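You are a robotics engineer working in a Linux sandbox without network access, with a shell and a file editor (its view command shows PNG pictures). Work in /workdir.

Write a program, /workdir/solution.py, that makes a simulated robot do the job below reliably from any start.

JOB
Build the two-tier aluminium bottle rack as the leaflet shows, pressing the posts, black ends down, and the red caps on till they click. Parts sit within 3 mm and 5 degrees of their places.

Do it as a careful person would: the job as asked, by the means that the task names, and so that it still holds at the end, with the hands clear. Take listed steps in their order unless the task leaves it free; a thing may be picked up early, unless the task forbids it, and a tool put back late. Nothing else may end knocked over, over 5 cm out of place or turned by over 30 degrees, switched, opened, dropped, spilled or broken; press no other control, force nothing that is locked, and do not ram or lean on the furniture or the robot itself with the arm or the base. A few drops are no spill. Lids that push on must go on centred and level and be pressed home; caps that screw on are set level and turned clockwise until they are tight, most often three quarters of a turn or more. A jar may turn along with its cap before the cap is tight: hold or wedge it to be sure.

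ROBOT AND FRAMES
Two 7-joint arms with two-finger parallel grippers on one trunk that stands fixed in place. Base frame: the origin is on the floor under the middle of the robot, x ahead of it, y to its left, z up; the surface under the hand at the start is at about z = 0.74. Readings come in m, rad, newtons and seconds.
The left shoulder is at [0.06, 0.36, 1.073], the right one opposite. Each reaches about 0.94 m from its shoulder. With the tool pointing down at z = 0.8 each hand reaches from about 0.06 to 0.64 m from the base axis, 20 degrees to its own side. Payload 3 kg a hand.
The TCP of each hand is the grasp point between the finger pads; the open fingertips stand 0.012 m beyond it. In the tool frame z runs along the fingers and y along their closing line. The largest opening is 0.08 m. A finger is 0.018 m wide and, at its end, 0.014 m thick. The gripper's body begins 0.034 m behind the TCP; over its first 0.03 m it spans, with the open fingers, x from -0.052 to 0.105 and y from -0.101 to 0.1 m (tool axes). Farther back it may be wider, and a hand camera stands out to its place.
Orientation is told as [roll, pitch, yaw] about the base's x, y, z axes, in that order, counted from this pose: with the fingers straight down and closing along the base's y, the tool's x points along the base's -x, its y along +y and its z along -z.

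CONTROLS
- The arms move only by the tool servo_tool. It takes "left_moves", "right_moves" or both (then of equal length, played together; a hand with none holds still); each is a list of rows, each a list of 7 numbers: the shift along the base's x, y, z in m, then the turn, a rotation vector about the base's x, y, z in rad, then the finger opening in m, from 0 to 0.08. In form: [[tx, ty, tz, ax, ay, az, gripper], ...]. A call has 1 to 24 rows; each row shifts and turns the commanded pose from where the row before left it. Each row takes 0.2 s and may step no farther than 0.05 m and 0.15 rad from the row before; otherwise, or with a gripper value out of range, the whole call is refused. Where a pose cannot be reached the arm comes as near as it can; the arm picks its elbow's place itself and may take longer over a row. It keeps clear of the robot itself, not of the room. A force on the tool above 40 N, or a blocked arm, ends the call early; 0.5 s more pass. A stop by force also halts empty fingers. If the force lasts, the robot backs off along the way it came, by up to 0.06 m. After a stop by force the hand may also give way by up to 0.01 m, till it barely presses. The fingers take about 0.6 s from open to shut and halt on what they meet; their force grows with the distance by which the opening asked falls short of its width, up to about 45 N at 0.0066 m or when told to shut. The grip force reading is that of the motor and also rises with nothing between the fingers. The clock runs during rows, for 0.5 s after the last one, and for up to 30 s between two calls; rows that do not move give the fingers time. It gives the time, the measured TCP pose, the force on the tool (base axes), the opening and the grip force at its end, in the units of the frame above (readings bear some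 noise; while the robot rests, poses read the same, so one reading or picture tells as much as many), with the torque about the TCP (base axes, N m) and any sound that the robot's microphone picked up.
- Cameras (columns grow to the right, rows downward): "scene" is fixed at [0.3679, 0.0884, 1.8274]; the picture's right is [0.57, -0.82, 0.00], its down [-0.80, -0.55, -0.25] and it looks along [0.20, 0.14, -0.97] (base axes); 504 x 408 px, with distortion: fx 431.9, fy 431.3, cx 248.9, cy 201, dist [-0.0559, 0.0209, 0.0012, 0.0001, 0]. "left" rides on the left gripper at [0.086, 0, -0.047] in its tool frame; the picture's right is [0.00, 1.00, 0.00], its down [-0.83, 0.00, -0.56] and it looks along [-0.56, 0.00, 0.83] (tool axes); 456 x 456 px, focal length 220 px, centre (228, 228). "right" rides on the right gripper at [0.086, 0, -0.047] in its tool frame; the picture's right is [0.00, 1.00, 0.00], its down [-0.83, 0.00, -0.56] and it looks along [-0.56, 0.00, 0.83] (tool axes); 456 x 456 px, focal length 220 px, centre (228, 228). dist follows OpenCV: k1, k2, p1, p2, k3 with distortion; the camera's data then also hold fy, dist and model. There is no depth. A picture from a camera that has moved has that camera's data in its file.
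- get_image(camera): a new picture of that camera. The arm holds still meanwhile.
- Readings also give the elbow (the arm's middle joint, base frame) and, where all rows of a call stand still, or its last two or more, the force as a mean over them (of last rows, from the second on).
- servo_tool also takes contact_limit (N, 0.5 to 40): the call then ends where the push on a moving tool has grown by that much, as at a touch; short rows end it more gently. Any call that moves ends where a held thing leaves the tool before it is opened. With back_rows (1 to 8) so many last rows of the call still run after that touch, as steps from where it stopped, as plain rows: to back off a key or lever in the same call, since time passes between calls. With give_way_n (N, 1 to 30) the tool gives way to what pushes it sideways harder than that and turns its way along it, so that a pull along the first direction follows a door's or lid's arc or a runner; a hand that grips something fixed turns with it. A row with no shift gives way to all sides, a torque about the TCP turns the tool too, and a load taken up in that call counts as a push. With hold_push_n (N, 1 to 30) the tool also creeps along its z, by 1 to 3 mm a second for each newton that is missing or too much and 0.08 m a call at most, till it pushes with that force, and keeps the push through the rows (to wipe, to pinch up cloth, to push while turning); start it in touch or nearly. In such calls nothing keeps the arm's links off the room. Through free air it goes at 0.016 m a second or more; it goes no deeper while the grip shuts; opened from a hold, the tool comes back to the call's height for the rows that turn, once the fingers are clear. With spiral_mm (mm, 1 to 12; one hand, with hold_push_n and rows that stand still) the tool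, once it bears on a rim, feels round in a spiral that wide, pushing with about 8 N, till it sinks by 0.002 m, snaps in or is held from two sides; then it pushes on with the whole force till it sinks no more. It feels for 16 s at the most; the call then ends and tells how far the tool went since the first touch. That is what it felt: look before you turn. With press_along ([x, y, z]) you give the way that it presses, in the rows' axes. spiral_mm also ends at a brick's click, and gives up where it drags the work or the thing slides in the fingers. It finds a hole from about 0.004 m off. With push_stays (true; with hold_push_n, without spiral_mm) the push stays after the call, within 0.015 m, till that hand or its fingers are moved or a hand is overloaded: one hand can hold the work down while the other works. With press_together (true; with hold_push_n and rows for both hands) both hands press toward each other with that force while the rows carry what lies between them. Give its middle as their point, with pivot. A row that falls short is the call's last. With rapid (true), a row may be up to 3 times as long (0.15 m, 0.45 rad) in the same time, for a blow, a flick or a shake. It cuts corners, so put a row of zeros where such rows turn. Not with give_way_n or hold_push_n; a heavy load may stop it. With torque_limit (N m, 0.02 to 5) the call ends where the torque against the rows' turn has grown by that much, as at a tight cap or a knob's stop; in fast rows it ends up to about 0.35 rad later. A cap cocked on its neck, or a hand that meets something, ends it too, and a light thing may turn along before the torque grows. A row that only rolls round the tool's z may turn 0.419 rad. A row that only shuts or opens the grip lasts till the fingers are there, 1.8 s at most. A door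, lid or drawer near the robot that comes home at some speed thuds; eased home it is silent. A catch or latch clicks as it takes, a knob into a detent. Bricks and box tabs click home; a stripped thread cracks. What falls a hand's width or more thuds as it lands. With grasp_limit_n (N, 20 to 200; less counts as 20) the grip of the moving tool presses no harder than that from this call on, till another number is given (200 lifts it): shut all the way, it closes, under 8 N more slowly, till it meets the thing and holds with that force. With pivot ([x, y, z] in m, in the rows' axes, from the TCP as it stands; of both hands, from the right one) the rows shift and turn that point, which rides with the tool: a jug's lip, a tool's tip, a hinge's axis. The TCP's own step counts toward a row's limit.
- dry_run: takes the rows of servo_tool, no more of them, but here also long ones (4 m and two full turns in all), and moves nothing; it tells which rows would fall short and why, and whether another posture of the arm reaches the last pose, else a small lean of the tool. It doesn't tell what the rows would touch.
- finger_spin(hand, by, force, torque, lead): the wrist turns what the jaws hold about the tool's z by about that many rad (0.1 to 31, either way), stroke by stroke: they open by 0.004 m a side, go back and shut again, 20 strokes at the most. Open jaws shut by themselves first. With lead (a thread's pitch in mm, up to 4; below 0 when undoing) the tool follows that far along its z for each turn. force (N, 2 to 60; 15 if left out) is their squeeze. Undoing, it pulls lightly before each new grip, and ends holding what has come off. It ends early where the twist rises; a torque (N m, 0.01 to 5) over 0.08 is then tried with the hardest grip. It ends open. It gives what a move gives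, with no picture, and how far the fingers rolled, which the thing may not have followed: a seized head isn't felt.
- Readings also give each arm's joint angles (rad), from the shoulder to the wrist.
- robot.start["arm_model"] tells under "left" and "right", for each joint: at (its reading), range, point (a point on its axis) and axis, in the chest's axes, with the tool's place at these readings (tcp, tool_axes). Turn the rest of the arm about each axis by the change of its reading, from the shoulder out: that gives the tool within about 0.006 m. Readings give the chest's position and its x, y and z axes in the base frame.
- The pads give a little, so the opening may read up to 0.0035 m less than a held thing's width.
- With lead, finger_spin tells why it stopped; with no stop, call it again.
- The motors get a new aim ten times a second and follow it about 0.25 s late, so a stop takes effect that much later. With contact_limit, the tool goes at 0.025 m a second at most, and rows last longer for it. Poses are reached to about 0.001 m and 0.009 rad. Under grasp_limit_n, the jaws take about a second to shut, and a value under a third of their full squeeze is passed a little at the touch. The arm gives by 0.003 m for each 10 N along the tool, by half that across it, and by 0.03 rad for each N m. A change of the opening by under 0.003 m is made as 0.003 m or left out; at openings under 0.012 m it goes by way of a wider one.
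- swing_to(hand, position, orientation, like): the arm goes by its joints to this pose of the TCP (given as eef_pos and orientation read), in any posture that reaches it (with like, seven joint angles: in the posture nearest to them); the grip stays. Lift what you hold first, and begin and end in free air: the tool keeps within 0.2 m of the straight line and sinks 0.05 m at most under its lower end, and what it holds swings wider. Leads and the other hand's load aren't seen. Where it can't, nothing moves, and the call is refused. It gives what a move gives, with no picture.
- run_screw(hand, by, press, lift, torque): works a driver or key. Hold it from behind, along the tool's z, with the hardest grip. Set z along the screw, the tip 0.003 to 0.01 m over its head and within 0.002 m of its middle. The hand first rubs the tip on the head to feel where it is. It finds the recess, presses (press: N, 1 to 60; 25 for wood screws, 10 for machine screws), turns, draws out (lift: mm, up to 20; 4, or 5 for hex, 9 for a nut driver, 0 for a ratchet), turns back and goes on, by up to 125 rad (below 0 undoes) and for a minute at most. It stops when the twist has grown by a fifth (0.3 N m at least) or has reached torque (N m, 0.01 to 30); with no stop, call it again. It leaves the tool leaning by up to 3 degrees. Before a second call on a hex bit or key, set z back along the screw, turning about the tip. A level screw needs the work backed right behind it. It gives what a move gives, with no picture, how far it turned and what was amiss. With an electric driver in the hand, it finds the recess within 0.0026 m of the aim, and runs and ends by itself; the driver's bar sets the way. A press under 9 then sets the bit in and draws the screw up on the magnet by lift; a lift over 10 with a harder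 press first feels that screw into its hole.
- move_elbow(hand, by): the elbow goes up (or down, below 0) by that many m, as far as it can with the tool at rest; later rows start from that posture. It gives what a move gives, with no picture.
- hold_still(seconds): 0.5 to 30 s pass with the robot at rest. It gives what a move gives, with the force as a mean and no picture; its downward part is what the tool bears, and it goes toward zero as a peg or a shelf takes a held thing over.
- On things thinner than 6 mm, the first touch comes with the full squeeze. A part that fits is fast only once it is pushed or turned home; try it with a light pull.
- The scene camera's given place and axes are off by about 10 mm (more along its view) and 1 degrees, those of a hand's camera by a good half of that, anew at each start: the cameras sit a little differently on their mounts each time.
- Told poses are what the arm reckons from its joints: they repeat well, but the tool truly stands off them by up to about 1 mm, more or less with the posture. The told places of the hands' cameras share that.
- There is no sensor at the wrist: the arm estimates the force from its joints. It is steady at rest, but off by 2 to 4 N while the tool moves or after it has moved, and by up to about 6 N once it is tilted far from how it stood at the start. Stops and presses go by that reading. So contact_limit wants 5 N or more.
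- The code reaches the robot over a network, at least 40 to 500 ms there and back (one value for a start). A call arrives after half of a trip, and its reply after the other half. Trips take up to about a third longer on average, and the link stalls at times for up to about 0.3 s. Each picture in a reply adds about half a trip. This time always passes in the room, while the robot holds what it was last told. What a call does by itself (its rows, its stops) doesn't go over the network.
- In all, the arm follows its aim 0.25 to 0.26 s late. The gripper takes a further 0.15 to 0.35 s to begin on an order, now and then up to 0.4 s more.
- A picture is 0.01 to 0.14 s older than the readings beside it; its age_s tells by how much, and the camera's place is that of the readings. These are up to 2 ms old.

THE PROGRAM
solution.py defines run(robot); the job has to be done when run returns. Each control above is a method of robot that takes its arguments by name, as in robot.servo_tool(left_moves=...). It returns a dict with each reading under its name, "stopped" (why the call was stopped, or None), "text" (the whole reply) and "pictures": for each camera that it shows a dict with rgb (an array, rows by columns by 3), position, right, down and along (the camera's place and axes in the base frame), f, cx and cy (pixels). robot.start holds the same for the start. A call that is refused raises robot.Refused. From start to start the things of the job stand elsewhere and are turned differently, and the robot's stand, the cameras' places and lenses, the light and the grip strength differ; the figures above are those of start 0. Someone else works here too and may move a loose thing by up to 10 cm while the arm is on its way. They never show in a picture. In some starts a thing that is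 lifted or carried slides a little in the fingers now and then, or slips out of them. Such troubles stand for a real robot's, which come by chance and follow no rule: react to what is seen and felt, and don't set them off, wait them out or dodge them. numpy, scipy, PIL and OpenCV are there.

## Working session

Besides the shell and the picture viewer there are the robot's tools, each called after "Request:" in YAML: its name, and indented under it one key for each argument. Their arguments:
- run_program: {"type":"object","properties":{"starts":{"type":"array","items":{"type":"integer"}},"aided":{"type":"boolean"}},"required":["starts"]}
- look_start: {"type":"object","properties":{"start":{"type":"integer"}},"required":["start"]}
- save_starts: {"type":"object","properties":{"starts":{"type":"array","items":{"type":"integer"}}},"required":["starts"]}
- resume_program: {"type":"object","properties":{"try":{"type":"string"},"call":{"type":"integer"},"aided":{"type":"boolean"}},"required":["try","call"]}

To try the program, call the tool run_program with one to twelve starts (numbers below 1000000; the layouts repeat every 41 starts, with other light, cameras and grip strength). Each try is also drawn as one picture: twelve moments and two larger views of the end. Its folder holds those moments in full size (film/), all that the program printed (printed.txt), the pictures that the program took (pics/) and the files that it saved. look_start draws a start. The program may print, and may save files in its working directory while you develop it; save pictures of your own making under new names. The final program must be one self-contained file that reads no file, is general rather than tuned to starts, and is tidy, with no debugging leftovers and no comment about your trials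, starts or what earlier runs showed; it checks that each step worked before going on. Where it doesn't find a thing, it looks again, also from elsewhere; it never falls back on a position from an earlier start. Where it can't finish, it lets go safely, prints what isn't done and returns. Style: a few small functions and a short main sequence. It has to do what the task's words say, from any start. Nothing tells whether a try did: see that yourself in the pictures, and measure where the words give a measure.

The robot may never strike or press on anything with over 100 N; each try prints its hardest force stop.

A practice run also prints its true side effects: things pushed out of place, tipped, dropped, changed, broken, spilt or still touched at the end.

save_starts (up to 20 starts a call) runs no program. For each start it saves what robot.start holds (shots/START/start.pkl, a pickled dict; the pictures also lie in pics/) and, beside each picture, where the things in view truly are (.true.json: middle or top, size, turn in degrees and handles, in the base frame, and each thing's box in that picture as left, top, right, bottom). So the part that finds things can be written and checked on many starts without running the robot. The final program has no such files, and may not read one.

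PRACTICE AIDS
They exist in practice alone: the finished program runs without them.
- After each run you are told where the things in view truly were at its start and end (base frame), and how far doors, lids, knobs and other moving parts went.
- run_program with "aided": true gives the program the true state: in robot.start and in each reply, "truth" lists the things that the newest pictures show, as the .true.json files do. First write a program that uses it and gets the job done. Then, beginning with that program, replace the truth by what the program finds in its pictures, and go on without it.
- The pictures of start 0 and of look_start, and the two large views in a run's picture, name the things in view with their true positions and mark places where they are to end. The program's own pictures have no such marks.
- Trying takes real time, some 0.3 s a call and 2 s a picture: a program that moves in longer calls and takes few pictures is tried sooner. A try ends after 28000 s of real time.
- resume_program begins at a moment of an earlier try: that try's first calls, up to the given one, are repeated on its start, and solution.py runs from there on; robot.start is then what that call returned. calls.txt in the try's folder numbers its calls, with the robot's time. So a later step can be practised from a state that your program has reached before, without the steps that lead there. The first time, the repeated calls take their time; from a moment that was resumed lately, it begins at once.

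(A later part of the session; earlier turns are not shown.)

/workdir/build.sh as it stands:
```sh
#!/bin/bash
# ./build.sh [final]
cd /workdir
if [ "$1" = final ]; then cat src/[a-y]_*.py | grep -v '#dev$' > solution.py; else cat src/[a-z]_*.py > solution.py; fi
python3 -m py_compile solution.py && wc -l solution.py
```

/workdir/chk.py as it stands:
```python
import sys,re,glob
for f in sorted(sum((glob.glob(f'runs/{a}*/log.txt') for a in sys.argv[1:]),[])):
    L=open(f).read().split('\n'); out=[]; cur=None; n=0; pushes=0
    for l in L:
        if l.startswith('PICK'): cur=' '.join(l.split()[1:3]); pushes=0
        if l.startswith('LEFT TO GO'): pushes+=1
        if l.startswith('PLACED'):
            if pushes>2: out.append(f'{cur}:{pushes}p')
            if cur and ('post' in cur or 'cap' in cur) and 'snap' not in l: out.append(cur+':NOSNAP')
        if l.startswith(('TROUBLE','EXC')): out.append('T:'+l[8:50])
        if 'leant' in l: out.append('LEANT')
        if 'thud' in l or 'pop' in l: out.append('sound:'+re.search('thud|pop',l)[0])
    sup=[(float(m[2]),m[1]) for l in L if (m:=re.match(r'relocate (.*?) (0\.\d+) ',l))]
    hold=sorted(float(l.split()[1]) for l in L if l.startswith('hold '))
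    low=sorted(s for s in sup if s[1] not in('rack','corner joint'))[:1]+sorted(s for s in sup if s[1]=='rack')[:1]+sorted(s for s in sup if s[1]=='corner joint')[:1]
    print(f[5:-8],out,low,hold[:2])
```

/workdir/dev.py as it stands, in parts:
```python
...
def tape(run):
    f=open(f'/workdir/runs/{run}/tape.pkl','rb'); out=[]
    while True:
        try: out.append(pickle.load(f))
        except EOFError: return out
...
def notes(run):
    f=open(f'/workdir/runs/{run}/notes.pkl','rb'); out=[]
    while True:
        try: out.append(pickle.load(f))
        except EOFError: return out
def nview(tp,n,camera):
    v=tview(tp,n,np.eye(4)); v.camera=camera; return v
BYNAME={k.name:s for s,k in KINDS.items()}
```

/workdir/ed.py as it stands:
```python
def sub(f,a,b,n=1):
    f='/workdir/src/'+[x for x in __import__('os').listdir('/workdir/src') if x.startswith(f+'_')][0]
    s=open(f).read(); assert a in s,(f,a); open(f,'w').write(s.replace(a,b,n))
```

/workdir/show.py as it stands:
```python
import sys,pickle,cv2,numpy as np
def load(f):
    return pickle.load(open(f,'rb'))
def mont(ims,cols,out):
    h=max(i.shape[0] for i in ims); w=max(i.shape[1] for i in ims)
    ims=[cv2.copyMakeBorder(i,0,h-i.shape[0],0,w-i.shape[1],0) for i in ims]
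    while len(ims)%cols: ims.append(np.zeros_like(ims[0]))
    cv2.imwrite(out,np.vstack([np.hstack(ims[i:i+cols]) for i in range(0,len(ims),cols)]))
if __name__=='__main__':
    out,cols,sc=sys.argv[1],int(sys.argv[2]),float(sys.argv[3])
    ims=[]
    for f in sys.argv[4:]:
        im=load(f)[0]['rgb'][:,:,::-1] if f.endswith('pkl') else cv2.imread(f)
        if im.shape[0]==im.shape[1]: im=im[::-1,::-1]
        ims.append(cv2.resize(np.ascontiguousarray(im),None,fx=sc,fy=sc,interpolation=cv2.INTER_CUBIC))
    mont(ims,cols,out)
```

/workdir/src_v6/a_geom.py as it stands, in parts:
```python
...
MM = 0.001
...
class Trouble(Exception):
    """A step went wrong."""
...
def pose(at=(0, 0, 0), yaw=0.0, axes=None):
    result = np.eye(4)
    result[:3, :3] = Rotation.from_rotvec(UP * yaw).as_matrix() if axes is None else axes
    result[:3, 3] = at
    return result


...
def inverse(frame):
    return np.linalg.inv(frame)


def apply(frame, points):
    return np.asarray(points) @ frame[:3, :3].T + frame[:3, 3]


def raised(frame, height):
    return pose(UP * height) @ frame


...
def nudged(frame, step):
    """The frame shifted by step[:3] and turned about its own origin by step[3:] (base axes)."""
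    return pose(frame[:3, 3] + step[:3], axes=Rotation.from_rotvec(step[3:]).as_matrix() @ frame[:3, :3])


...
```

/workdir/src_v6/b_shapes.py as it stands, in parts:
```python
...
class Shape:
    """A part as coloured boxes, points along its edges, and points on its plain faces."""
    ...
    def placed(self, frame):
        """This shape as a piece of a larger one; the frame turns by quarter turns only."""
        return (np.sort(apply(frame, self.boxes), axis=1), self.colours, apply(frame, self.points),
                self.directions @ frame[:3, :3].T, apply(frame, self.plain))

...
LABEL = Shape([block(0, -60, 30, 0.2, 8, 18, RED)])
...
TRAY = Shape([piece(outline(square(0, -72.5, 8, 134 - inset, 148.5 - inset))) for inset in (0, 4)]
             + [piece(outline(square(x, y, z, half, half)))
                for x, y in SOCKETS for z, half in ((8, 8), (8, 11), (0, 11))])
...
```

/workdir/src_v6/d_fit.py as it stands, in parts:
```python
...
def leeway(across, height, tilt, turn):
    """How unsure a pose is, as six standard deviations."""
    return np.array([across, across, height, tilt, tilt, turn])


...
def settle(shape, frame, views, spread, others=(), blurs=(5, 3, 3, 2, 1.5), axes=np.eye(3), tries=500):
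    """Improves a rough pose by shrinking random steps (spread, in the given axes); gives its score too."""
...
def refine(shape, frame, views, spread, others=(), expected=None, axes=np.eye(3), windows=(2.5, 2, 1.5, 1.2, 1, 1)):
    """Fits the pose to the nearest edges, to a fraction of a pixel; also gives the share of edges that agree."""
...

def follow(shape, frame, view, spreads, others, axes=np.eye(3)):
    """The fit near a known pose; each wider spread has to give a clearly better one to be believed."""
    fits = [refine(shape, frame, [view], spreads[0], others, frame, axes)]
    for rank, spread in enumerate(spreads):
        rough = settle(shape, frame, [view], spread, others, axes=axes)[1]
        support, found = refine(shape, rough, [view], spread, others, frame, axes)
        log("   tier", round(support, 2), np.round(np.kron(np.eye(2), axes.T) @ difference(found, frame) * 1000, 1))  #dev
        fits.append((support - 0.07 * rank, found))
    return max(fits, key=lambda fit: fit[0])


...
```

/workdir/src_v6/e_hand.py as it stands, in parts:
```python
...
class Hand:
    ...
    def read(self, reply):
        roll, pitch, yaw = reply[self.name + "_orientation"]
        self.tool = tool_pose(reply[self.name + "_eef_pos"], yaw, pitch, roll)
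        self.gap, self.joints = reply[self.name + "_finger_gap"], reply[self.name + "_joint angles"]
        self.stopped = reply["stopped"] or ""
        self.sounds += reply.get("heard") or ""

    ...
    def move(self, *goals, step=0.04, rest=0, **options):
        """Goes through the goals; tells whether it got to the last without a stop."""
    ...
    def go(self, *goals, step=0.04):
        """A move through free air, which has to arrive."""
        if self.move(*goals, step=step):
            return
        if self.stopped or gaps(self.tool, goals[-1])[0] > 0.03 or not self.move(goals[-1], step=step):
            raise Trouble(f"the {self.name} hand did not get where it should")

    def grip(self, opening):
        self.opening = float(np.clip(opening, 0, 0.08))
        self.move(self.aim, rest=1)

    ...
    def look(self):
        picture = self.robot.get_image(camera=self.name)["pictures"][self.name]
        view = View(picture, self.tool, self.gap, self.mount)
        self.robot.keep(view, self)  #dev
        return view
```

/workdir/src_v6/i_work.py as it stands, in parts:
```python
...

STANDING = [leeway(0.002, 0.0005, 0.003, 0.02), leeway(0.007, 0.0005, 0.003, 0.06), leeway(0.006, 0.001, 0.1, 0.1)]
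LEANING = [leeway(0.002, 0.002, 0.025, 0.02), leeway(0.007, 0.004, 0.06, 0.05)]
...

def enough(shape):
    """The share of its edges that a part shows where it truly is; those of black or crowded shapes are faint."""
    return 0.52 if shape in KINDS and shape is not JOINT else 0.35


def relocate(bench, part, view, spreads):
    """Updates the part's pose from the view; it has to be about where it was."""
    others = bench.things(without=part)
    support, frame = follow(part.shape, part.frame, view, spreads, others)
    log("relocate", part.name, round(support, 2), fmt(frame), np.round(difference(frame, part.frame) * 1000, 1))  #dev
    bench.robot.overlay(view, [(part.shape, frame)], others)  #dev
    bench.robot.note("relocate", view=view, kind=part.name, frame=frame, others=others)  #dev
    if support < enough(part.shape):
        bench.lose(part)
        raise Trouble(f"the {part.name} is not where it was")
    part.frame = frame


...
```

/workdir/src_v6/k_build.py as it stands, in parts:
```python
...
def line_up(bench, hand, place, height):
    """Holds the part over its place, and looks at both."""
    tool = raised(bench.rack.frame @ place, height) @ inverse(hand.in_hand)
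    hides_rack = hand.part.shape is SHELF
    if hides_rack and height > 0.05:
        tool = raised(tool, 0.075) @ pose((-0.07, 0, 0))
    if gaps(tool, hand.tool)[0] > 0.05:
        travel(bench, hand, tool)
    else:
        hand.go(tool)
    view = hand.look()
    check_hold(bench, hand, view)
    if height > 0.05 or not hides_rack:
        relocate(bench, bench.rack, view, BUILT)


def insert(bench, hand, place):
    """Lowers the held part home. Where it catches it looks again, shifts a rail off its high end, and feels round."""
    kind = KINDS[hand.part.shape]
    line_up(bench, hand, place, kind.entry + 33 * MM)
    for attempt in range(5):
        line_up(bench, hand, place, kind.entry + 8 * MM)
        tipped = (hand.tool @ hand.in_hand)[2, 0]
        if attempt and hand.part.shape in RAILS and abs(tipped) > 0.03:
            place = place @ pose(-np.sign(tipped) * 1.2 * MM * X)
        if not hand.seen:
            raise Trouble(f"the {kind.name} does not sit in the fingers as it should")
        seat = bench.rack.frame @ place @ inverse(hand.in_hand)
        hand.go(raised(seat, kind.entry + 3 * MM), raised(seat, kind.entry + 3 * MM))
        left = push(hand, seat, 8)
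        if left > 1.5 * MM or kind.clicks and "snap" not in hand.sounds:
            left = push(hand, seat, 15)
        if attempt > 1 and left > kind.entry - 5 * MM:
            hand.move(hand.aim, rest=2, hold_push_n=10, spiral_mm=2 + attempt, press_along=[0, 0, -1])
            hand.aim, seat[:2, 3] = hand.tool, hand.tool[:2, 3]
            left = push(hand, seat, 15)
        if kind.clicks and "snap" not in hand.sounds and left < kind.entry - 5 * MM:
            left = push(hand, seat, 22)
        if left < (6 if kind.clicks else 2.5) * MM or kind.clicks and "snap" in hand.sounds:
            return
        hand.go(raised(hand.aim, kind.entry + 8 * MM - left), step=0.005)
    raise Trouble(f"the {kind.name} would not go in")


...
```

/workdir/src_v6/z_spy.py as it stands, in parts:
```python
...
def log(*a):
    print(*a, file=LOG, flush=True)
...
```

```bash
cd /workdir && export OMP_NUM_THREADS=1 OPENBLAS_NUM_THREADS=1 && cat > t38.py <<'E'
from dev import *
import dev
dev.log=lambda *a:None
BYNAME.update(label=LABEL,rim=TRAY)
def mkH(*t): return [np.array([a,s,d,0.006,w,0.008]) for a,s,d,w in t]
S=mkH((0.0007,0.001,0.0003,0.012),(0.003,0.001,0.002,0.05),(0.002,0.001,0.013,0.04),(0.007,0.001,0.011,0.15))
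V={'3 .07':[0,0,.07,9,.14],'3 .05':[0,0,.05,9,.10],'4 .04':[0,0,.04,.08,.12],'4 .05':[0,0,.05,.10,.15],'4 .07':[0,0,.07,.07,.14],'4 .03':[0,0,.03,.06,.09]}
rnd=np.random.default_rng(int(sys.argv[1])); res={}
for run in sys.argv[2:]:
    tp=tape(run); H=[(n,k) for w,n,k in notes(run) if w=='hold' and k['kind']!='base frame']
    for i in rnd.permutation(len(H))[:22]:
        n,k=H[i]; v=nview(tp,n,k['camera']); sh=BYNAME[k['kind']]; others=[(BYNAME[a],T) for a,T in k['others'] if a in BYNAME]
        ih=inverse(v.tool)@k['frame']; pivot=pose(ih[:3,:3].T@ih[:3,3]); shape=Shape([sh.placed(pivot)]); true=k['frame']@inverse(pivot); ax=v.tool[:3,:3]
        for d in (0,0.005,0.012,0.02):
            st=nudged(true,np.array([0,0,d,*(v.tool[:3,1]*rnd.normal()*0.03*(d>0))]))
            F=[refine(shape,st,[v],S[0],others,st,ax)]+[refine(shape,settle(shape,st,[v],sp,others,axes=ax)[1],[v],sp,others,st,ax) for sp in S]
            for name,P in V.items():
                s,f=max(((a-p,b) for (a,b),p in zip(F,P)),key=lambda x:x[0]); e=np.linalg.norm(apply(f,shape.middle)-apply(true,shape.middle))
                res.setdefault((d,name),[]).append('ok' if s>enough(sh) and e<(.0015 if d else .0008) else 'WRONG' if s>enough(sh) else 'low')
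pickle.dump(res,open(f'r{sys.argv[1]}.pkl','wb'))
E
(python3 t38.py 1 028_start100 028_start101 028_start104 029_start113 > p1.txt 2>&1 &); python3 t38.py 2 028_start105 028_start107 029_start115 029_start109 > p2.txt 2>&1; sleep 25; cat p1.txt p2.txt; python3 -c "
import pickle
from collections import Counter
a,b=[pickle.load(open(f'r{i}.pkl','rb')) for i in (1,2)]
for k in a: print(k,sorted(Counter(a[k]+b[k]).items()))"
```

```text
(0, '3 .07') [('ok', 176)]
(0, '3 .05') [('ok', 176)]
(0, '4 .04') [('ok', 176)]
(0, '4 .05') [('ok', 176)]
(0, '4 .07') [('ok', 176)]
(0, '4 .03') [('WRONG', 1), ('ok', 175)]
(0.005, '3 .07') [('WRONG', 11), ('low', 7), ('ok', 158)]
(0.005, '3 .05') [('WRONG', 9), ('low', 4), ('ok', 163)]
(0.005, '4 .04') [('WRONG', 9), ('low', 3), ('ok', 164)]
(0.005, '4 .05') [('WRONG', 10), ('low', 4), ('ok', 162)]
(0.005, '4 .07') [('WRONG', 6), ('low', 5), ('ok', 165)]
(0.005, '4 .03') [('WRONG', 9), ('low', 2), ('ok', 165)]
(0.012, '3 .07') [('WRONG', 16), ('low', 19), ('ok', 141)]
(0.012, '3 .05') [('WRONG', 11), ('low', 13), ('ok', 152)]
(0.012, '4 .04') [('WRONG', 6), ('low', 7), ('ok', 163)]
(0.012, '4 .05') [('WRONG', 8), ('low', 8), ('ok', 160)]
(0.012, '4 .07') [('WRONG', 3), ('low', 5), ('ok', 168)]
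(0.012, '4 .03') [('WRONG', 6), ('low', 5), ('ok', 165)]
(0.02, '3 .07') [('WRONG', 3), ('low', 30), ('ok', 143)]
(0.02, '3 .05') [('WRONG', 4), ('low', 20), ('ok', 152)]
(0.02, '4 .04') [('WRONG', 5), ('low', 12), ('ok', 159)]
(0.02, '4 .05') [('WRONG', 4), ('low', 15), ('ok', 157)]
(0.02, '4 .07') [('WRONG', 4), ('low', 11), ('ok', 161)]
(0.02, '4 .03') [('WRONG', 5), ('low', 10), ('ok', 161)]
```

```bash
cd /workdir && python3 - <<'E'
from ed import sub
sub('d','''def follow(shape, frame, view, spreads, others, axes=np.eye(3)):
    """The fit near a known pose; each wider spread has to give a clearly better one to be believed."""
    fits = [refine(shape, frame, [view], spreads[0], others, frame, axes)]
    for rank, spread in enumerate(spreads):''','''def follow(shape, frame, view, searches, others, axes=np.eye(3)):
    """The fit near a known pose. Searches are (handicap, spread): wide ones must fit clearly better to be believed."""
    fits = [refine(shape, frame, [view], searches[0][1], others, frame, axes)]
    for handicap, spread in searches:''')
sub('d','support - 0.07 * rank','support - handicap')
s=open('src/i_work.py').read(); a=s.index('STANDING = '); b=s.index('\n\ndef enough')
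s=s[:a]+'''STANDING = [(0, leeway(0.002, 0.0005, 0.003, 0.02)), (0.07, leeway(0.007, 0.0005, 0.003, 0.06)),
            (0.14, leeway(0.006, 0.001, 0.1, 0.1))]
LEANING = [(0, leeway(0.002, 0.002, 0.025, 0.02)), (0.07, leeway(0.007, 0.004, 0.06, 0.05))]
BUILT = [(0, leeway(0.002, 0.001, 0.002, 0.012)), (0.07, leeway(0.006, 0.001, 0.002, 0.05))]
PLACED = [(0, leeway(0.001, 0.001, 0.015, 0.015)), (0.07, leeway(0.003, 0.005, 0.06, 0.04))]
HELD = [(handicap, np.array([across * MM, MM, down * MM, 0.006, swing, 0.008])) for handicap, across, down, swing
        in ((0, 0.7, 0.3, 0.012), (0.07, 3, 2, 0.05), (0.07, 2, 13, 0.04), (0.14, 7, 11, 0.15))]
'''+s[b:]
open('src/i_work.py','w').write(s)
sub('i','def relocate(bench, part, view, spreads):','def relocate(bench, part, view, searches):')
sub('i','view, spreads, others)','view, searches, others)')
sub('e','''    def grip(self, opening):''','''    def edge_to(self, *goals):
        """A short move close to other things, which may not touch them."""
        if not self.move(*goals, step=0.005, contact_limit=10) and self.stopped:
            raise Trouble(f"the {self.part.name} touched something on its way")

    def grip(self, opening):''')
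sub('k','''    else:
        hand.go(tool)
    view = hand.look()''','''    else:
        hand.edge_to(tool)
    view = hand.look()''')
sub('k','hand.go(raised(seat, kind.entry + 3 * MM), raised(seat, kind.entry + 3 * MM))','hand.edge_to(raised(seat, kind.entry + 3 * MM), raised(seat, kind.entry + 3 * MM))')
E
sed -n '/^def line_up/,/^def press_home/p' src/k_build.py | head -20; grep -v '^  look\|^   tier' runs/029_start115/log.txt | sed -n '/^PICK shelf/,/^PLACED/p' | sed 's/  */ /g' | cut -c1-200 | sed -n '9,24p'
```

```text
def line_up(bench, hand, place, height):
    """Holds the part over its place, and looks at both."""
    tool = raised(bench.rack.frame @ place, height) @ inverse(hand.in_hand)
    hides_rack = hand.part.shape is SHELF
    if hides_rack and height > 0.05:
        tool = raised(tool, 0.075) @ pose((-0.07, 0, 0))
    if gaps(tool, hand.tool)[0] > 0.05:
        travel(bench, hand, tool)
    else:
        hand.edge_to(tool)
    view = hand.look()
    check_hold(bench, hand, view)
    if height > 0.05 or not hides_rack:
        relocate(bench, bench.rack, view, BUILT)


def insert(bench, hand, place):
    """Lowers the held part home. Where it catches it looks again, shifts a rail off its high end, and feels round."""
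    kind = KINDS[hand.part.shape]
    line_up(bench, hand, place, kind.entry + 33 * MM)
 move left [517.8 504.5 799.3] yaw -4.2 tilt 5.3 err [ 0. -0.6 -0.7 -0.6 2.1 -0.7] gap 0.006 #65 t=126.6 F=[-1.1, -1.1, -2.1] 
hold 0.8 [ 0.3 0.2 0.1 -0.4 3.5 -1.2]
 move left [517.9 504.9 814.5] yaw -4.2 tilt 5.5 err [ 0.1 -0. -0.2 -0.6 -0.4 -0.5] gap 0.006 #67 t=128.0 F=[0.1, -2.0, -2.8] 
 move left [468.9 76.6 911.4] yaw -0.4 tilt 5.5 err [ 0.5 0.8 0.1 1.3 -0. -1.8] gap 0.006 #68 t=133.0 F=[0.1, -0.4, -3.2] 
hold 0.74 [-0.2 0.1 -0.1 -0.5 1. -0.7]
relocate rack 0.8 [399. 75.2 738.7] yaw -90.0 tilt 0.1 [ 1.1 -1.4 -1.2 -0.2 -0.9 2.7]
 move left [400.4 75.4 826.9] yaw -0.0 tilt 5.5 err [0.7 0.7 0.2 2.9 1.5 2.9] gap 0.006 #70 t=136.5 F=[0.7, -0.2, -2.0] 
 move left [400.3 75.1 816.3] yaw 0.1 tilt 5.5 err [ 0.6 0.4 -0.5 2.9 1.5 4.9] gap 0.006 #71 t=137.3 F=[0.1, -1.1, -2.4] 
hold 0.82 [ 1. -0.1 0.4 1.7 -10.8 0.7]
 move left [400.2 75.1 811.7] yaw 0.1 tilt 5.5 err [-0.2 0.4 -0.3 1.8 -4.9 4.5] gap 0.006 #73 t=138.9 F=[0.1, -1.0, -2.2] 
 move left [400.4 74.8 784.2] yaw 0.1 tilt 5.5 err [ 0. 0.1 9.2 -0.2 -4.9 4.7] gap 0.006 {'contact_limit': 8} #74 t=143.0 F=[0.6, 0.6, -1.4] TOUCH
LEFT TO GO [ 0. 0.1 1.2 -0.2 -4.9 4.7]
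 move left [400.4 74.8 784.2] yaw 0.1 tilt 5.5 err [ 0. 0. 0. 0. 0. -0.] gap 0.0159 #75 t=144.2 F=[0.6, 0.1, -1.2] 
 move left [400.2 75.1 834. ] yaw 0.1 tilt 5.5 err [-0.2 0.3 -0.2 -0. 0. -0. ] gap 0.0159 #76 t=145.5 F=[-1.2, -0.8, -0.7] 
relocate rack 0.74 [399.3 75.3 739.3] yaw -89.8 tilt 0.1 [ 0.3 0. 0.6 -0.9 0.4 3. ]
relocate shelf 0.81 [399.6 75.1 763.9] yaw 90.3 tilt 0.1 [ 0.4 -0.2 0.6 -1. -1. 2.1]
```

```bash
cd /workdir && rm -rf src_v7 && cp -r src src_v7 && ./build.sh final && awk 'length>120' solution.py; ./build.sh
```

```text
1598 solution.py
1699 solution.py
```

Request:
run_program:
  starts: [118,119,120,121,123,124,125,126]

```text
start 118: the program ran to its end; ended at 815 s after 439 calls; force stops 0; side effects: none; picture: runs/030_start118/film.png
truly, at the start (base frame, m): rack base frame middle [0.635, 0.213, 0.765], turned 32.0 degrees; rack shelf middle [0.486, 0.505, 0.768], turned 160.0 degrees; rack shelf middle [0.78, 0.57, 0.772], turned 162.0 degrees; corner joint middle [0.659, -0.029, 0.775], turned -87.0 degrees; corner joint middle [0.662, -0.091, 0.775], turned -87.0 degrees; corner joint middle [0.665, -0.153, 0.775], turned -87.0 degrees; corner joint middle [0.668, -0.215, 0.775], turned -87.0 degrees; long rail middle [0.562, -0.104, 0.754], turned -87.0 degrees; short rail middle [0.606, -0.042, 0.754], turned -87.0 degrees; long rail middle [0.515, -0.106, 0.754], turned -87.0 degrees; short rail middle [0.612, -0.162, 0.754], turned -87.0 degrees; back guard rail middle [0.71, -0.119, 0.763], turned -87.0 degrees; long post middle [0.757, -0.004, 0.794], turned -87.0 degrees; long post middle [0.759, -0.049, 0.794], turned -87.0 degrees; long post middle [0.761, -0.094, 0.794], turned -87.0 degrees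; long post middle [0.763, -0.139, 0.794], turned -87.0 degrees
truly, at the end (base frame, m): rack base frame middle [0.392, 0.08, 0.765], turned 89.0 degrees; rack shelf middle [0.393, 0.08, 0.779], turned 89.0 degrees; rack shelf middle [0.392, 0.08, 0.903], turned 89.0 degrees; corner joint middle [0.436, 0.183, 0.879], turned 179.0 degrees; corner joint middle [0.434, -0.023, 0.879], turned 89.0 degrees; corner joint middle [0.35, 0.184, 0.879], turned -91.0 degrees; corner joint middle [0.348, -0.022, 0.879], turned -1.0 degrees; long rail middle [0.342, 0.081, 0.878], turned -91.0 degrees; back guard rail middle [0.342, 0.081, 0.938], turned -91.0 degrees; long post middle [0.343, 0.191, 0.818], turned -90.0 degrees; long post middle [0.341, -0.029, 0.818], turned -91.0 degrees; short post middle [0.343, 0.191, 0.915], turned -91.0 degrees; red end cap middle [0.441, -0.03, 0.903], turned -91.0 degrees; short post middle [0.341, -0.029, 0.915], turned -91.0 degrees; red end cap middle [0.443, 0.19, 0.903], turned -90.0 degrees; yellow t-shirt middle [0.593, -0.421, 0.772], its own corners (two of the hem, then the upper outer ends) [[0.514, -0.425, 0.741], [0.586, -0.417, 0.741], [0.642, -0.519, 0.741], [0.538, -0.344, 0.741]], the middle of its top edge [0.677, -0.444, 0.745], 20% lying open
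The rack is built.

start 119: the program ran to its end; ended at 866 s after 448 calls; force stops 0; side effects: none; picture: runs/030_start119/film.png
truly, at the start (base frame, m): rack base frame middle [0.663, 0.217, 0.765], turned -70.0 degrees; rack shelf middle [0.503, 0.522, 0.768], turned 147.0 degrees; rack shelf middle [0.828, 0.574, 0.768], turned -168.0 degrees; corner joint middle [0.67, 0.016, 0.775], turned -91.0 degrees; corner joint middle [0.669, -0.046, 0.775], turned -91.0 degrees; corner joint middle [0.668, -0.108, 0.775], turned -91.0 degrees; corner joint middle [0.668, -0.17, 0.775], turned -91.0 degrees; long rail middle [0.569, -0.053, 0.754], turned -91.0 degrees; short rail middle [0.617, 0.006, 0.754], turned -91.0 degrees; long rail middle [0.522, -0.052, 0.754], turned -91.0 degrees; short rail middle [0.615, -0.114, 0.754], turned -91.0 degrees; back guard rail middle [0.716, -0.077, 0.763], turned -91.0 degrees; long post middle [0.769, 0.035, 0.794], turned -91.0 degrees; long post middle [0.769, -0.01, 0.794], turned -91.0 degrees; long post middle [0.768, -0.055, 0.794], turned -91.0 degrees; long post middle [0.767, -0.1, 0.794], turned -91.0 degrees
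truly, at the end (base frame, m): rack base frame middle [0.396, 0.123, 0.765], turned -90.0 degrees; rack shelf middle [0.397, 0.122, 0.779], turned 90.0 degrees; rack shelf middle [0.395, 0.123, 0.903], turned -90.0 degrees; corner joint middle [0.352, 0.02, 0.879], turned 0.0 degrees; corner joint middle [0.353, 0.226, 0.879], turned -91.0 degrees; corner joint middle [0.438, 0.02, 0.879], turned 90.0 degrees; corner joint middle [0.439, 0.226, 0.879], turned 179.0 degrees; long rail middle [0.345, 0.123, 0.878], turned -90.0 degrees; short rail middle [0.396, 0.233, 0.878], turned 180.0 degrees; back guard rail middle [0.445, 0.123, 0.938], turned -90.0 degrees; long post middle [0.345, 0.013, 0.818], turned -90.0 degrees; long post middle [0.346, 0.233, 0.818], turned -90.0 degrees; long post middle [0.446, 0.233, 0.818], turned -90.0 degrees; short post middle [0.445, 0.013, 0.915], turned -90.0 degrees; red end cap middle [0.345, 0.013, 0.903], turned -90.0 degrees; short post middle [0.446, 0.232, 0.915], turned -90.0 degrees
The rack is built.

start 120: the program ran to its end; ended at 953 s after 448 calls; force stops 0; side effects: none; picture: runs/030_start120/film.png
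truly, at the start (base frame, m): rack base frame middle [0.71, 0.305, 0.765], turned 158.0 degrees; rack shelf middle [0.614, 0.646, 0.773], turned -79.0 degrees; rack shelf middle [0.781, 0.638, 0.773], turned -85.0 degrees; corner joint middle [0.719, 0.078, 0.775], turned -89.0 degrees; corner joint middle [0.72, 0.016, 0.775], turned -89.0 degrees; corner joint middle [0.722, -0.046, 0.775], turned -89.0 degrees; corner joint middle [0.723, -0.108, 0.775], turned -89.0 degrees; long rail middle [0.621, 0.006, 0.754], turned -89.0 degrees; short rail middle [0.666, 0.067, 0.754], turned -89.0 degrees; long rail middle [0.574, 0.005, 0.754], turned -89.0 degrees; short rail middle [0.669, -0.053, 0.754], turned -89.0 degrees; back guard rail middle [0.768, -0.013, 0.763], turned -89.0 degrees; long post middle [0.818, 0.1, 0.794], turned -89.0 degrees; long post middle [0.819, 0.055, 0.794], turned -89.0 degrees; long post middle [0.82, 0.01, 0.794], turned -89.0 degrees; long post middle [0.82, -0.035, 0.794], turned -89.0 degrees
truly, at the end (base frame, m): rack base frame middle [0.387, 0.184, 0.765], turned 90.0 degrees; rack shelf middle [0.388, 0.183, 0.779], turned -90.0 degrees; rack shelf middle [0.387, 0.184, 0.903], turned -90.0 degrees; corner joint middle [0.431, 0.287, 0.879], turned -180.0 degrees; corner joint middle [0.43, 0.081, 0.879], turned 89.0 degrees; corner joint middle [0.345, 0.287, 0.879], turned -91.0 degrees; corner joint middle [0.343, 0.081, 0.879], turned 0.0 degrees; long rail middle [0.337, 0.184, 0.878], turned -90.0 degrees; short rail middle [0.388, 0.294, 0.878], turned -180.0 degrees; back guard rail middle [0.337, 0.184, 0.938], turned -90.0 degrees; long post middle [0.438, 0.294, 0.818], turned -90.0 degrees; long post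 middle [0.338, 0.294, 0.818], turned -91.0 degrees; long post middle [0.337, 0.074, 0.818], turned -90.0 degrees; short post middle [0.338, 0.294, 0.915], turned -91.0 degrees; red end cap middle [0.437, 0.074, 0.903], turned -91.0 degrees; short post middle [0.336, 0.074, 0.915], turned -90.0 degrees
The rack is built.

start 121: the program ran to its end; ended at 883 s after 449 calls; force stops 0; side effects: none; picture: runs/030_start121/film.png
truly, at the start (base frame, m): rack base frame middle [0.572, 0.177, 0.765], turned -160.0 degrees; rack shelf middle [0.53, 0.483, 0.77], turned 15.0 degrees; rack shelf middle [0.738, 0.53, 0.773], turned -88.0 degrees; corner joint middle [0.661, -0.033, 0.775], turned -92.0 degrees; corner joint middle [0.659, -0.095, 0.775], turned -92.0 degrees; corner joint middle [0.657, -0.157, 0.775], turned -92.0 degrees; corner joint middle [0.655, -0.219, 0.775], turned -92.0 degrees; long rail middle [0.559, -0.1, 0.754], turned -92.0 degrees; short rail middle [0.608, -0.041, 0.754], turned -92.0 degrees; long rail middle [0.512, -0.098, 0.754], turned -92.0 degrees; short rail middle [0.604, -0.161, 0.754], turned -92.0 degrees; back guard rail middle [0.705, -0.126, 0.763], turned -92.0 degrees; long post middle [0.761, -0.016, 0.794], turned -92.0 degrees; long post middle [0.759, -0.061, 0.794], turned -92.0 degrees; long post middle [0.758, -0.106, 0.794], turned -92.0 degrees; long post middle [0.756, -0.151, 0.794], turned -92.0 degrees
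truly, at the end (base frame, m): rack shelf middle [0.384, 0.073, 0.779], turned 90.0 degrees; rack shelf middle [0.385, 0.073, 0.903], turned -91.0 degrees; corner joint middle [0.341, -0.03, 0.879], turned -1.0 degrees; corner joint middle [0.342, 0.177, 0.879], turned -90.0 degrees; corner joint middle [0.427, -0.03, 0.879], turned 90.0 degrees; corner joint middle [0.428, 0.176, 0.879], turned 180.0 degrees; long rail middle [0.335, 0.073, 0.878], turned -90.0 degrees; back guard rail middle [0.435, 0.073, 0.938], turned -90.0 degrees; long post middle [0.334, -0.037, 0.818], turned -90.0 degrees; long post middle [0.335, 0.183, 0.818], turned -90.0 degrees; short post middle [0.434, -0.037, 0.915], turned -90.0 degrees; red end cap middle [0.334, -0.037, 0.903], turned -91.0 degrees; short post middle [0.435, 0.183, 0.915], turned -90.0 degrees; red end cap middle [0.335, 0.184, 0.903], turned -90.0 degrees; yellow t-shirt middle [0.593, -0.42, 0.772], its own corners (two of the hem, then the upper outer ends) [[0.514, -0.425, 0.741], [0.586, -0.417, 0.741], [0.643, -0.519, 0.741], [0.538, -0.344, 0.741]], the middle of its top edge [0.677, -0.443, 0.745], 20% lying open; blue shelf tray middle [0.664, 0.527, 0.749], turned -88.0 degrees
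The rack is built.

start 123: the program ran to its end; ended at 891 s after 455 calls; force stops 0; side effects: none; picture: runs/030_start123/film.png
truly, at the start (base frame, m): rack base frame middle [0.676, 0.233, 0.765], turned -18.0 degrees; rack shelf middle [0.491, 0.553, 0.767], turned -76.0 degrees; rack shelf middle [0.729, 0.573, 0.773], turned -92.0 degrees; corner joint middle [0.646, 0.017, 0.775], turned -83.0 degrees; corner joint middle [0.654, -0.045, 0.775], turned -83.0 degrees; corner joint middle [0.662, -0.106, 0.775], turned -83.0 degrees; corner joint middle [0.67, -0.168, 0.775], turned -83.0 degrees; long rail middle [0.556, -0.065, 0.754], turned -83.0 degrees; short rail middle [0.595, 0.0, 0.754], turned -83.0 degrees; long rail middle [0.509, -0.071, 0.754], turned -83.0 degrees; short rail middle [0.61, -0.119, 0.754], turned -83.0 degrees; back guard rail middle [0.704, -0.069, 0.763], turned -83.0 degrees; long post middle [0.742, 0.05, 0.794], turned -83.0 degrees; long post middle [0.747, 0.005, 0.794], turned -83.0 degrees; long post middle [0.753, -0.04, 0.794], turned -83.0 degrees; long post middle [0.759, -0.084, 0.794], turned -83.0 degrees
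truly, at the end (base frame, m): rack base frame middle [0.385, 0.133, 0.765], turned -90.0 degrees; rack shelf middle [0.385, 0.133, 0.779], turned -90.0 degrees; rack shelf middle [0.385, 0.133, 0.903], turned -91.0 degrees; corner joint middle [0.429, 0.236, 0.879], turned 179.0 degrees; corner joint middle [0.427, 0.029, 0.879], turned 89.0 degrees; corner joint middle [0.343, 0.237, 0.879], turned -90.0 degrees; corner joint middle [0.341, 0.03, 0.879], turned -1.0 degrees; long rail middle [0.335, 0.133, 0.878], turned -90.0 degrees; short rail middle [0.386, 0.243, 0.878], turned 179.0 degrees; back guard rail middle [0.435, 0.132, 0.938], turned -90.0 degrees; long post middle [0.436, 0.243, 0.818], turned -91.0 degrees; long post middle [0.336, 0.243, 0.818], turned -90.0 degrees; long post middle [0.334, 0.023, 0.818], turned -90.0 degrees; short post middle [0.436, 0.242, 0.915], turned -91.0 degrees; red end cap middle [0.334, 0.023, 0.903], turned -90.0 degrees; short post middle [0.434, 0.022, 0.915], turned -91.0 degrees
The rack is built.

start 124: the program ran to its end; ended at 782 s after 436 calls; force stops 0; side effects: none; picture: runs/030_start124/film.png
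truly, at the start (base frame, m): rack base frame middle [0.691, 0.211, 0.765], turned -170.0 degrees; rack shelf middle [0.559, 0.477, 0.768], turned 158.0 degrees; rack shelf middle [0.792, 0.493, 0.773], turned -89.0 degrees; corner joint middle [0.723, -0.021, 0.775], turned -93.0 degrees; corner joint middle [0.72, -0.083, 0.775], turned -93.0 degrees; corner joint middle [0.716, -0.145, 0.775], turned -93.0 degrees; corner joint middle [0.713, -0.207, 0.775], turned -93.0 degrees; long rail middle [0.619, -0.086, 0.754], turned -93.0 degrees; short rail middle [0.669, -0.028, 0.754], turned -93.0 degrees; long rail middle [0.572, -0.083, 0.754], turned -93.0 degrees; short rail middle [0.663, -0.148, 0.754], turned -93.0 degrees; back guard rail middle [0.765, -0.115, 0.763], turned -93.0 degrees; long post middle [0.823, -0.006, 0.794], turned -93.0 degrees; long post middle [0.82, -0.051, 0.794], turned -93.0 degrees; long post middle [0.818, -0.096, 0.794], turned -93.0 degrees; long post middle [0.816, -0.141, 0.794], turned -93.0 degrees
truly, at the end (base frame, m): rack base frame middle [0.445, 0.085, 0.765], turned -90.0 degrees; rack shelf middle [0.445, 0.085, 0.779], turned 90.0 degrees; rack shelf middle [0.446, 0.085, 0.903], turned -90.0 degrees; corner joint middle [0.402, -0.018, 0.879], turned 0.0 degrees; corner joint middle [0.402, 0.188, 0.879], turned -89.0 degrees; corner joint middle [0.488, -0.018, 0.879], turned 90.0 degrees; corner joint middle [0.488, 0.188, 0.879], turned 180.0 degrees; long rail middle [0.396, 0.085, 0.878], turned -90.0 degrees; short rail middle [0.445, 0.195, 0.878], turned -180.0 degrees; back guard rail middle [0.495, 0.085, 0.938], turned -90.0 degrees; long post middle [0.395, 0.195, 0.818], turned -90.0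 degrees; long post middle [0.395, -0.025, 0.818], turned -90.0 degrees; long post middle [0.495, 0.195, 0.818], turned -90.0 degrees; short post middle [0.495, 0.195, 0.915], turned -90.0 degrees; red end cap middle [0.395, 0.195, 0.903], turned -90.0 degrees; short post middle [0.495, -0.025, 0.915], turned -90.0 degrees
The rack is built.

start 125: the program ran to its end; ended at 1011 s after 477 calls; force stops 0; side effects: none; picture: runs/030_start125/film.png
truly, at the start (base frame, m): rack base frame middle [0.711, 0.254, 0.765], turned -106.0 degrees; rack shelf middle [0.631, 0.545, 0.773], turned -90.0 degrees; rack shelf middle [0.797, 0.567, 0.773], turned -98.0 degrees; corner joint middle [0.709, 0.02, 0.775], turned -90.0 degrees; corner joint middle [0.709, -0.042, 0.775], turned -90.0 degrees; corner joint middle [0.709, -0.104, 0.775], turned -90.0 degrees; corner joint middle [0.709, -0.166, 0.775], turned -90.0 degrees; long rail middle [0.609, -0.05, 0.754], turned -90.0 degrees; short rail middle [0.656, 0.01, 0.754], turned -90.0 degrees; long rail middle [0.562, -0.05, 0.754], turned -90.0 degrees; short rail middle [0.656, -0.11, 0.754], turned -90.0 degrees; back guard rail middle [0.756, -0.072, 0.763], turned -90.0 degrees; long post middle [0.808, 0.041, 0.794], turned -90.0 degrees; long post middle [0.808, -0.004, 0.794], turned -90.0 degrees; long post middle [0.808, -0.049, 0.794], turned -90.0 degrees; long post middle [0.808, -0.094, 0.794], turned -90.0 degrees
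truly, at the end (base frame, m): rack base frame middle [0.436, 0.129, 0.765], turned -90.0 degrees; rack shelf middle [0.437, 0.129, 0.779], turned -90.0 degrees; rack shelf middle [0.437, 0.129, 0.903], turned -90.0 degrees; corner joint middle [0.393, 0.026, 0.879], turned -1.0 degrees; corner joint middle [0.394, 0.232, 0.879], turned -90.0 degrees; corner joint middle [0.479, 0.026, 0.879], turned 89.0 degrees; corner joint middle [0.48, 0.232, 0.879], turned 180.0 degrees; long rail middle [0.386, 0.13, 0.878], turned -90.0 degrees; short rail middle [0.436, 0.019, 0.878], turned -180.0 degrees; back guard rail middle [0.487, 0.129, 0.938], turned -90.0 degrees; long post middle [0.387, 0.239, 0.818], turned 90.0 degrees; long post middle [0.385, 0.019, 0.818], turned -90.0 degrees; long post middle [0.487, 0.239, 0.818], turned -90.0 degrees; long post middle [0.485, 0.019, 0.818], turned -90.0 degrees; short post middle [0.486, 0.019, 0.915], turned -91.0 degrees; red end cap middle [0.386, 0.019, 0.903], turned -90.0 degrees
Trouble: the red cap is not where it was
The rack is built.

start 126: the program ran to its end; ended at 788 s after 454 calls; force stops 0; side effects: none; picture: runs/030_start126/film.png
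truly, at the start (base frame, m): rack base frame middle [0.651, 0.284, 0.765], turned -106.0 degrees; rack shelf middle [0.555, 0.602, 0.773], turned -106.0 degrees; rack shelf middle [0.731, 0.631, 0.773], turned -92.0 degrees; corner joint middle [0.67, 0.066, 0.775], turned -92.0 degrees; corner joint middle [0.668, 0.004, 0.775], turned -92.0 degrees; corner joint middle [0.666, -0.058, 0.775], turned -92.0 degrees; corner joint middle [0.664, -0.12, 0.775], turned -92.0 degrees; long rail middle [0.568, -0.001, 0.754], turned -92.0 degrees; short rail middle [0.616, 0.058, 0.754], turned -92.0 degrees; long rail middle [0.521, 0.001, 0.754], turned -92.0 degrees; short rail middle [0.613, -0.062, 0.754], turned -92.0 degrees; back guard rail middle [0.714, -0.027, 0.763], turned -92.0 degrees; long post middle [0.769, 0.084, 0.794], turned -92.0 degrees; long post middle [0.768, 0.039, 0.794], turned -92.0 degrees; long post middle [0.767, -0.006, 0.794], turned -92.0 degrees; long post middle [0.765, -0.051, 0.794], turned -92.0 degrees
truly, at the end (base frame, m): rack base frame middle [0.395, 0.174, 0.765], turned -90.0 degrees; rack shelf middle [0.396, 0.173, 0.779], turned -90.0 degrees; rack shelf middle [0.395, 0.174, 0.903], turned -90.0 degrees; corner joint middle [0.352, 0.071, 0.879], turned 0.0 degrees; corner joint middle [0.353, 0.277, 0.879], turned -90.0 degrees; corner joint middle [0.438, 0.071, 0.879], turned 89.0 degrees; corner joint middle [0.438, 0.277, 0.879], turned 180.0 degrees; long rail middle [0.345, 0.174, 0.878], turned -90.0 degrees; short rail middle [0.395, 0.064, 0.878], turned -180.0 degrees; back guard rail middle [0.445, 0.174, 0.938], turned -90.0 degrees; long post middle [0.345, 0.064, 0.818], turned -90.0 degrees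; long post middle [0.346, 0.284, 0.818], turned -91.0 degrees; long post middle [0.445, 0.063, 0.818], turned -91.0 degrees; short post middle [0.445, 0.064, 0.915], turned -91.0 degrees; red end cap middle [0.345, 0.064, 0.903], turned -91.0 degrees; short post middle [0.446, 0.284, 0.915], turned -90.0 degrees
The rack is built.
```

```bash
cd /workdir
python3 chk.py 030 | sed "s/'[a-z ]*:3p',\? \?//g" | cut -c1-200; grep -v '^  look\|^   tier' runs/030_start125/log.txt | grep -B3 -A4 '^TROUBLE' | sed 's/  */ /g' | cut -c1-140; python3 - <<'E'
import re,glob,numpy as np
# placement check of every part that the program measured
for f in sorted(glob.glob('runs/030*/log.txt')):
    P=[(l[7:l.index('[')-1],[float(x) for x in re.findall(r'-?\d+\.\d*',l)],'snap' in l) for l in open(f) if l.startswith('PLACED')]
    print(f[5:-8],len(P),'clicks',sum(p[2] for p in P if 'post' in p[0] or 'cap' in p[0]),'max mm',round(max(np.linalg.norm(p[1][:3]) for p in P),1))
E
```

```text
030_start118 [] [(0.67, 'short post'), (0.63, 'rack'), (0.59, 'corner joint')] [0.53, 0.53]
030_start119 [] [(0.66, 'base frame'), (0.54, 'rack'), (0.58, 'corner joint')] [0.48, 0.55]
030_start120 ['red cap:4p', ] [(0.73, 'long post'), (0.61, 'rack'), (0.64, 'corner joint')] [0.57, 0.58]
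030_start121 ['short post:5p'] [(0.71, 'base frame'), (0.61, 'rack'), (0.59, 'corner joint')] [0.47, 0.54]
030_start123 ['short post:8p'] [(0.75, 'short post'), (0.64, 'rack'), (0.61, 'corner joint')] [0.56, 0.62]
030_start124 [] [(0.69, 'guard rail'), (0.61, 'rack'), (0.54, 'corner joint')] [0.46, 0.58]
030_start125 ['T:the red cap is not where it was', ] [(0.46, 'red cap'), (0.62, 'rack'), (0.62, 'corner joint')] [0.59, 0.65]
030_start126 ['short post:8p'] [(0.76, 'base frame'), (0.65, 'rack'), (0.65, 'corner joint')] [0.61, 0.63]
 move right [ 578.2 -181.8 876. ] yaw -0.3 tilt 0.3 err [ 0.1 -0.7 -0.1 3.4 1.1 0.3] gap 0.0336 #336 t=704.2 F=[-1.6, -0.2, -0.6] 
 move right [ 578. -181.1 811.8] yaw -0.3 tilt 0.4 err [-0.1 -0. -0.1 5.4 1.1 0.3] gap 0.0336 #337 t=705.4 F=[-3.5, 0.5, 0.8] 
relocate red cap 0.46 [ 619.5 -182. 744.2] yaw -89.4 tilt 0.1 [41.4 -1. 0.3 -0.1 0.1 15.6]
TROUBLE the red cap is not where it was
 move right [ 577.7 -181.3 852.1] yaw -0.3 tilt 0.4 err [-0.3 -0.2 0.3 -0. -2. -0. ] gap 0.0336 #339 t=708.2 F=[-0.9, 0.3, -0.5] 
 move right [ 577.8 -181.6 876.2] yaw -0.7 tilt 0.4 err [-0.1 -0.5 -0.2 -0. -3.5 -7. ] gap 0.0797 #340 t=709.8 F=[-1.0, 0.7, -1.2] 
 move right [ 552.8 -144.5 948.5] yaw -55.6 tilt 5.8 err [ 0.2 -0.5 -0.2 2. -1.1 -4. ] gap 0.0797 #341 t=712.2 F=[-1.2, 1.5, -0.2] 
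 move right [ 507.7 -169.4 941.6] yaw -9.5 tilt 3.1 err [-0.2 -0.2 0.4 -2.6 -3.6 1.1] gap 0.0797 #343 t=715.1 F=[-1.5, 0.0, 1.1] 
030_start118 19 clicks 8 max mm 1.2
030_start119 19 clicks 8 max mm 5.5
030_start120 19 clicks 8 max mm 1.5
030_start121 19 clicks 8 max mm 1.4
030_start123 19 clicks 8 max mm 1.0
030_start124 19 clicks 8 max mm 5.3
030_start125 19 clicks 8 max mm 0.9
030_start126 19 clicks 8 max mm 1.7
```

```bash
cd /workdir && grep -h '^PLACED' runs/030_start119/log.txt runs/030_start124/log.txt | sed 's/  */ /g' | grep ' -\?[3-6]\.[0-9]* ' | awk -F'[][]' '{split($2,a," "); if (a[3]>3||a[3]<-3||a[1]>3||a[1]<-3||a[2]>3||a[2]<-3) print}'; for s in 123 126; do echo == $s; awk '/^PICK/{p=$0; n=0; buf=""} /^LEFT TO GO|^hold|^relocate|spiral|contact_limit.: (8|15|22)/{buf=buf"\n"$0} /^LEFT TO GO/{n++} /^PLACED/{if(n>6) print p buf "\n" $0}' runs/030_start$s/log.txt | grep -v '^LEFT' | sed "s/  */ /g; s/err \[[^]]*\]//; s/gap [0-9.]*//; s/#[0-9]* t=[0-9.]*//; s/contact_limit//" | cut -c1-200; done
```

```text
PLACED red cap [-4.5 1.2 3. 36.7 38.2 9.4] 'snap'
PLACED red cap [-4.4 0.3 3. 21.8 0.5 1.3] 'snap'
== 123
PICK short post right [ 0. 0. 32.] yaw 90.0 tilt 0.0 [0. 0. 0.] 0.034 leans 0.0 0.0 goal [435.8 24.4 893.6] yaw -90.2 tilt 0.2
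relocate short post 0.83 [ 771.1 -172. 745. ] yaw -82.7 tilt 0.1 [ 0.1 0.1 -0.1 0.6 -0.4 -1.9]
 move right [ 771.1 -171.3 777. ] yaw 7.4 tilt 0.1   {'': 8}  F=[-1.4, 0.2, 2.1] 
hold 0.78 [-0.1 2. 0. -1.1 -4.8 -0.2]
hold 0.89 [ 0.2 0.2 0.2 -0.1 4.2 -2.5]
relocate rack 0.73 [385.9 134.9 741.4] yaw -90.2 tilt 0.3 [-0.2 0. -0.5 1.8 -1. -0.4]
hold 0.85 [-0.1 -0.1 0.1 1.7 3.4 -2.7]
relocate rack 0.77 [384.8 135.3 742.9] yaw -90.0 tilt 0.3 [-1.1 0.3 1.5 0.6 -0.1 3.1]
 move right [434.9 23.1 940.9] yaw 0.1 tilt 0.2   {'': 8}  F=[-1.0, -2.3, -0.3] TOUCH
 move right [434.8 23. 940.6] yaw 0.1 tilt 0.3   {'': 15}  F=[-1.9, -0.2, 0.2] TOUCH
hold 0.85 [-0.1 0.1 -0.1 1.8 3.1 -3. ]
relocate rack 0.8 [384.7 135.3 743.4] yaw -90.0 tilt 0.4 [-0.1 0. 0.4 0.8 0.2 0.6]
 move right [434.8 22.8 940.6] yaw -0.4 tilt 0.3   {'': 8}  F=[-1.1, -1.0, 1.5] TOUCH
 move right [434.8 23.3 940.5] yaw -0.4 tilt 0.3   {'': 15}  F=[0.2, -0.8, 1.4] TOUCH
hold 0.85 [-0.1 -0. 0.2 2.5 -0.8 -2.9]
relocate rack 0.81 [384.8 135.5 742.8] yaw -90.0 tilt 0.4 [ 0.1 0.2 -0.5 1. -0.1 -0.1]
 move right [434.9 22.7 940.5] yaw -0.4 tilt 0.9   {'': 8}  F=[0.3, 0.5, 2.2] TOUCH
 move right [435.1 22.8 940.3] yaw 0.0 tilt 0.6   {'': 15}  F=[-0.5, -0.4, 0.3] TOUCH
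 move right [434.7 22.7 926.2] yaw -0.0 tilt 0.3   {'hold_push_n': 10, 'spiral_mm': 4, 'press_along': [0, 0, -1]}  F=[-1.9, -0.1, 1.3] the right tool went since the first touch: [0.0, -0.0001, -0.0142
 move right [435. 22.8 926.2] yaw 0.0 tilt 0.7   {'': 15}  F=[-1.2, -0.7, 1.6] TOUCH
 move right [436.1 22.7 923.9] yaw 0.0 tilt 0.8   {'': 22}  F=[-0.7, 0.4, -0.6] heard: snap | TOUCH
relocate rack 0.78 [384.9 135.8 742.5] yaw -89.8 tilt 0.5 [ 0.1 0.3 -0.3 1.4 0.1 2.4]
relocate short post 0.89 [435. 24.2 893.2] yaw -89.8 tilt 0.4 [-0.1 -0.4 -0.4 -3.5 -3.4 1. ]
PLACED short post [-0.1 -0.4 -0.4 -3.5 -3.4 1. ] 'snap'
== 126
PICK short post right [ 0. 0. 32.] yaw 90.0 tilt 0.0 [0. 0. 0.] 0.034 leans 0.0 0.0 goal [442.9 65.2 893.6] yaw -90.7 tilt 0.2
relocate short post 0.88 [764.9 -94.1 744.4] yaw -91.3 tilt 0.0 [ 0.6 1.2 -0. -0.5 -0.3 12.1]
 move right [764.6 -94.5 776.5] yaw -1.3 tilt 0.2   {'': 8}  F=[-0.7, 1.0, 0.2] 
hold 0.8 [-0.1 1.1 -0.2 -2. -1.2 1.2]
hold 0.85 [ 0.1 0.3 -0.3 -1.4 5. -0.7]
relocate rack 0.72 [395. 176.1 742.2] yaw -90.5 tilt 0.2 [ 1.3 0.3 0.4 1.2 -0.2 3.5]
hold 0.84 [-0.2 -0.1 0.1 -0.5 0.2 -1.5]
relocate rack 0.69 [394.9 176.5 742.3] yaw -90.3 tilt 0.2 [-0.1 0.4 0.1 1.6 -0.8 3.4]
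 move right [444.8 63.7 940.3] yaw -0.5 tilt 0.2   {'': 8}  F=[0.0, 2.2, 1.7] TOUCH
 move right [444.9 63.8 940.2] yaw -0.5 tilt 0.2   {'': 15}  F=[0.0, 1.7, 1.8] TOUCH
hold 0.83 [-0.4 0.2 -0.1 0.8 1.5 -2.7]
relocate rack 0.68 [394.8 176.6 742.3] yaw -90.2 tilt 0.3 [-0.1 0.2 0. 0.9 -0.4 1.2]
 move right [444.6 63.9 940.1] yaw -0.0 tilt 0.2   {'': 8}  F=[1.4, 0.7, 0.1] TOUCH
 move right [444.4 64.1 940.2] yaw -0.0 tilt 0.3   {'': 15}  F=[0.8, 0.6, 0.2] TOUCH
hold 0.84 [-0.1 -0. -0. 1.6 1.6 -2.2]
relocate rack 0.73 [394.6 176.5 742.4] yaw -90.2 tilt 0.3 [-0.2 -0.1 0.1 0.9 -0.2 0.4]
 move right [444.9 63.5 940.1] yaw -0.5 tilt 0.5   {'': 8}  F=[-0.1, 1.2, 0.3] TOUCH
 move right [444.6 64.1 940.2] yaw -0.6 tilt 0.1   {'': 15}  F=[-0.7, 1.5, 0.3] TOUCH
 move right [445.2 63.3 925.7] yaw -0.5 tilt 0.2   {'hold_push_n': 10, 'spiral_mm': 4, 'press_along': [0, 0, -1]}  F=[0.1, 0.3, 0.6] the right tool went since the first touch: [0.0007, -0.0006, -0.014
 move right [445.6 63.8 925.7] yaw -0.5 tilt 0.2   {'': 15}  F=[-0.4, 0.2, 0.2] TOUCH
 move right [445.7 63.7 924.5] yaw -0.5 tilt 0.2   {'': 22}  F=[-0.5, 0.0, 0.1] heard: snap | TOUCH
relocate rack 0.78 [394.9 176.8 742.9] yaw -90.2 tilt 0.3 [ 0.2 0.3 0.5 0.5 -0.1 -0.5]
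relocate short post 0.78 [445.5 65.4 893.7] yaw -90.3 tilt 0.0 [ 0.8 -0.4 -0.5 -5.7 -2.2 -2.2]
PLACED short post [ 0.8 -0.4 -0.5 -5.7 -2.2 -2.2] 'snap'
```

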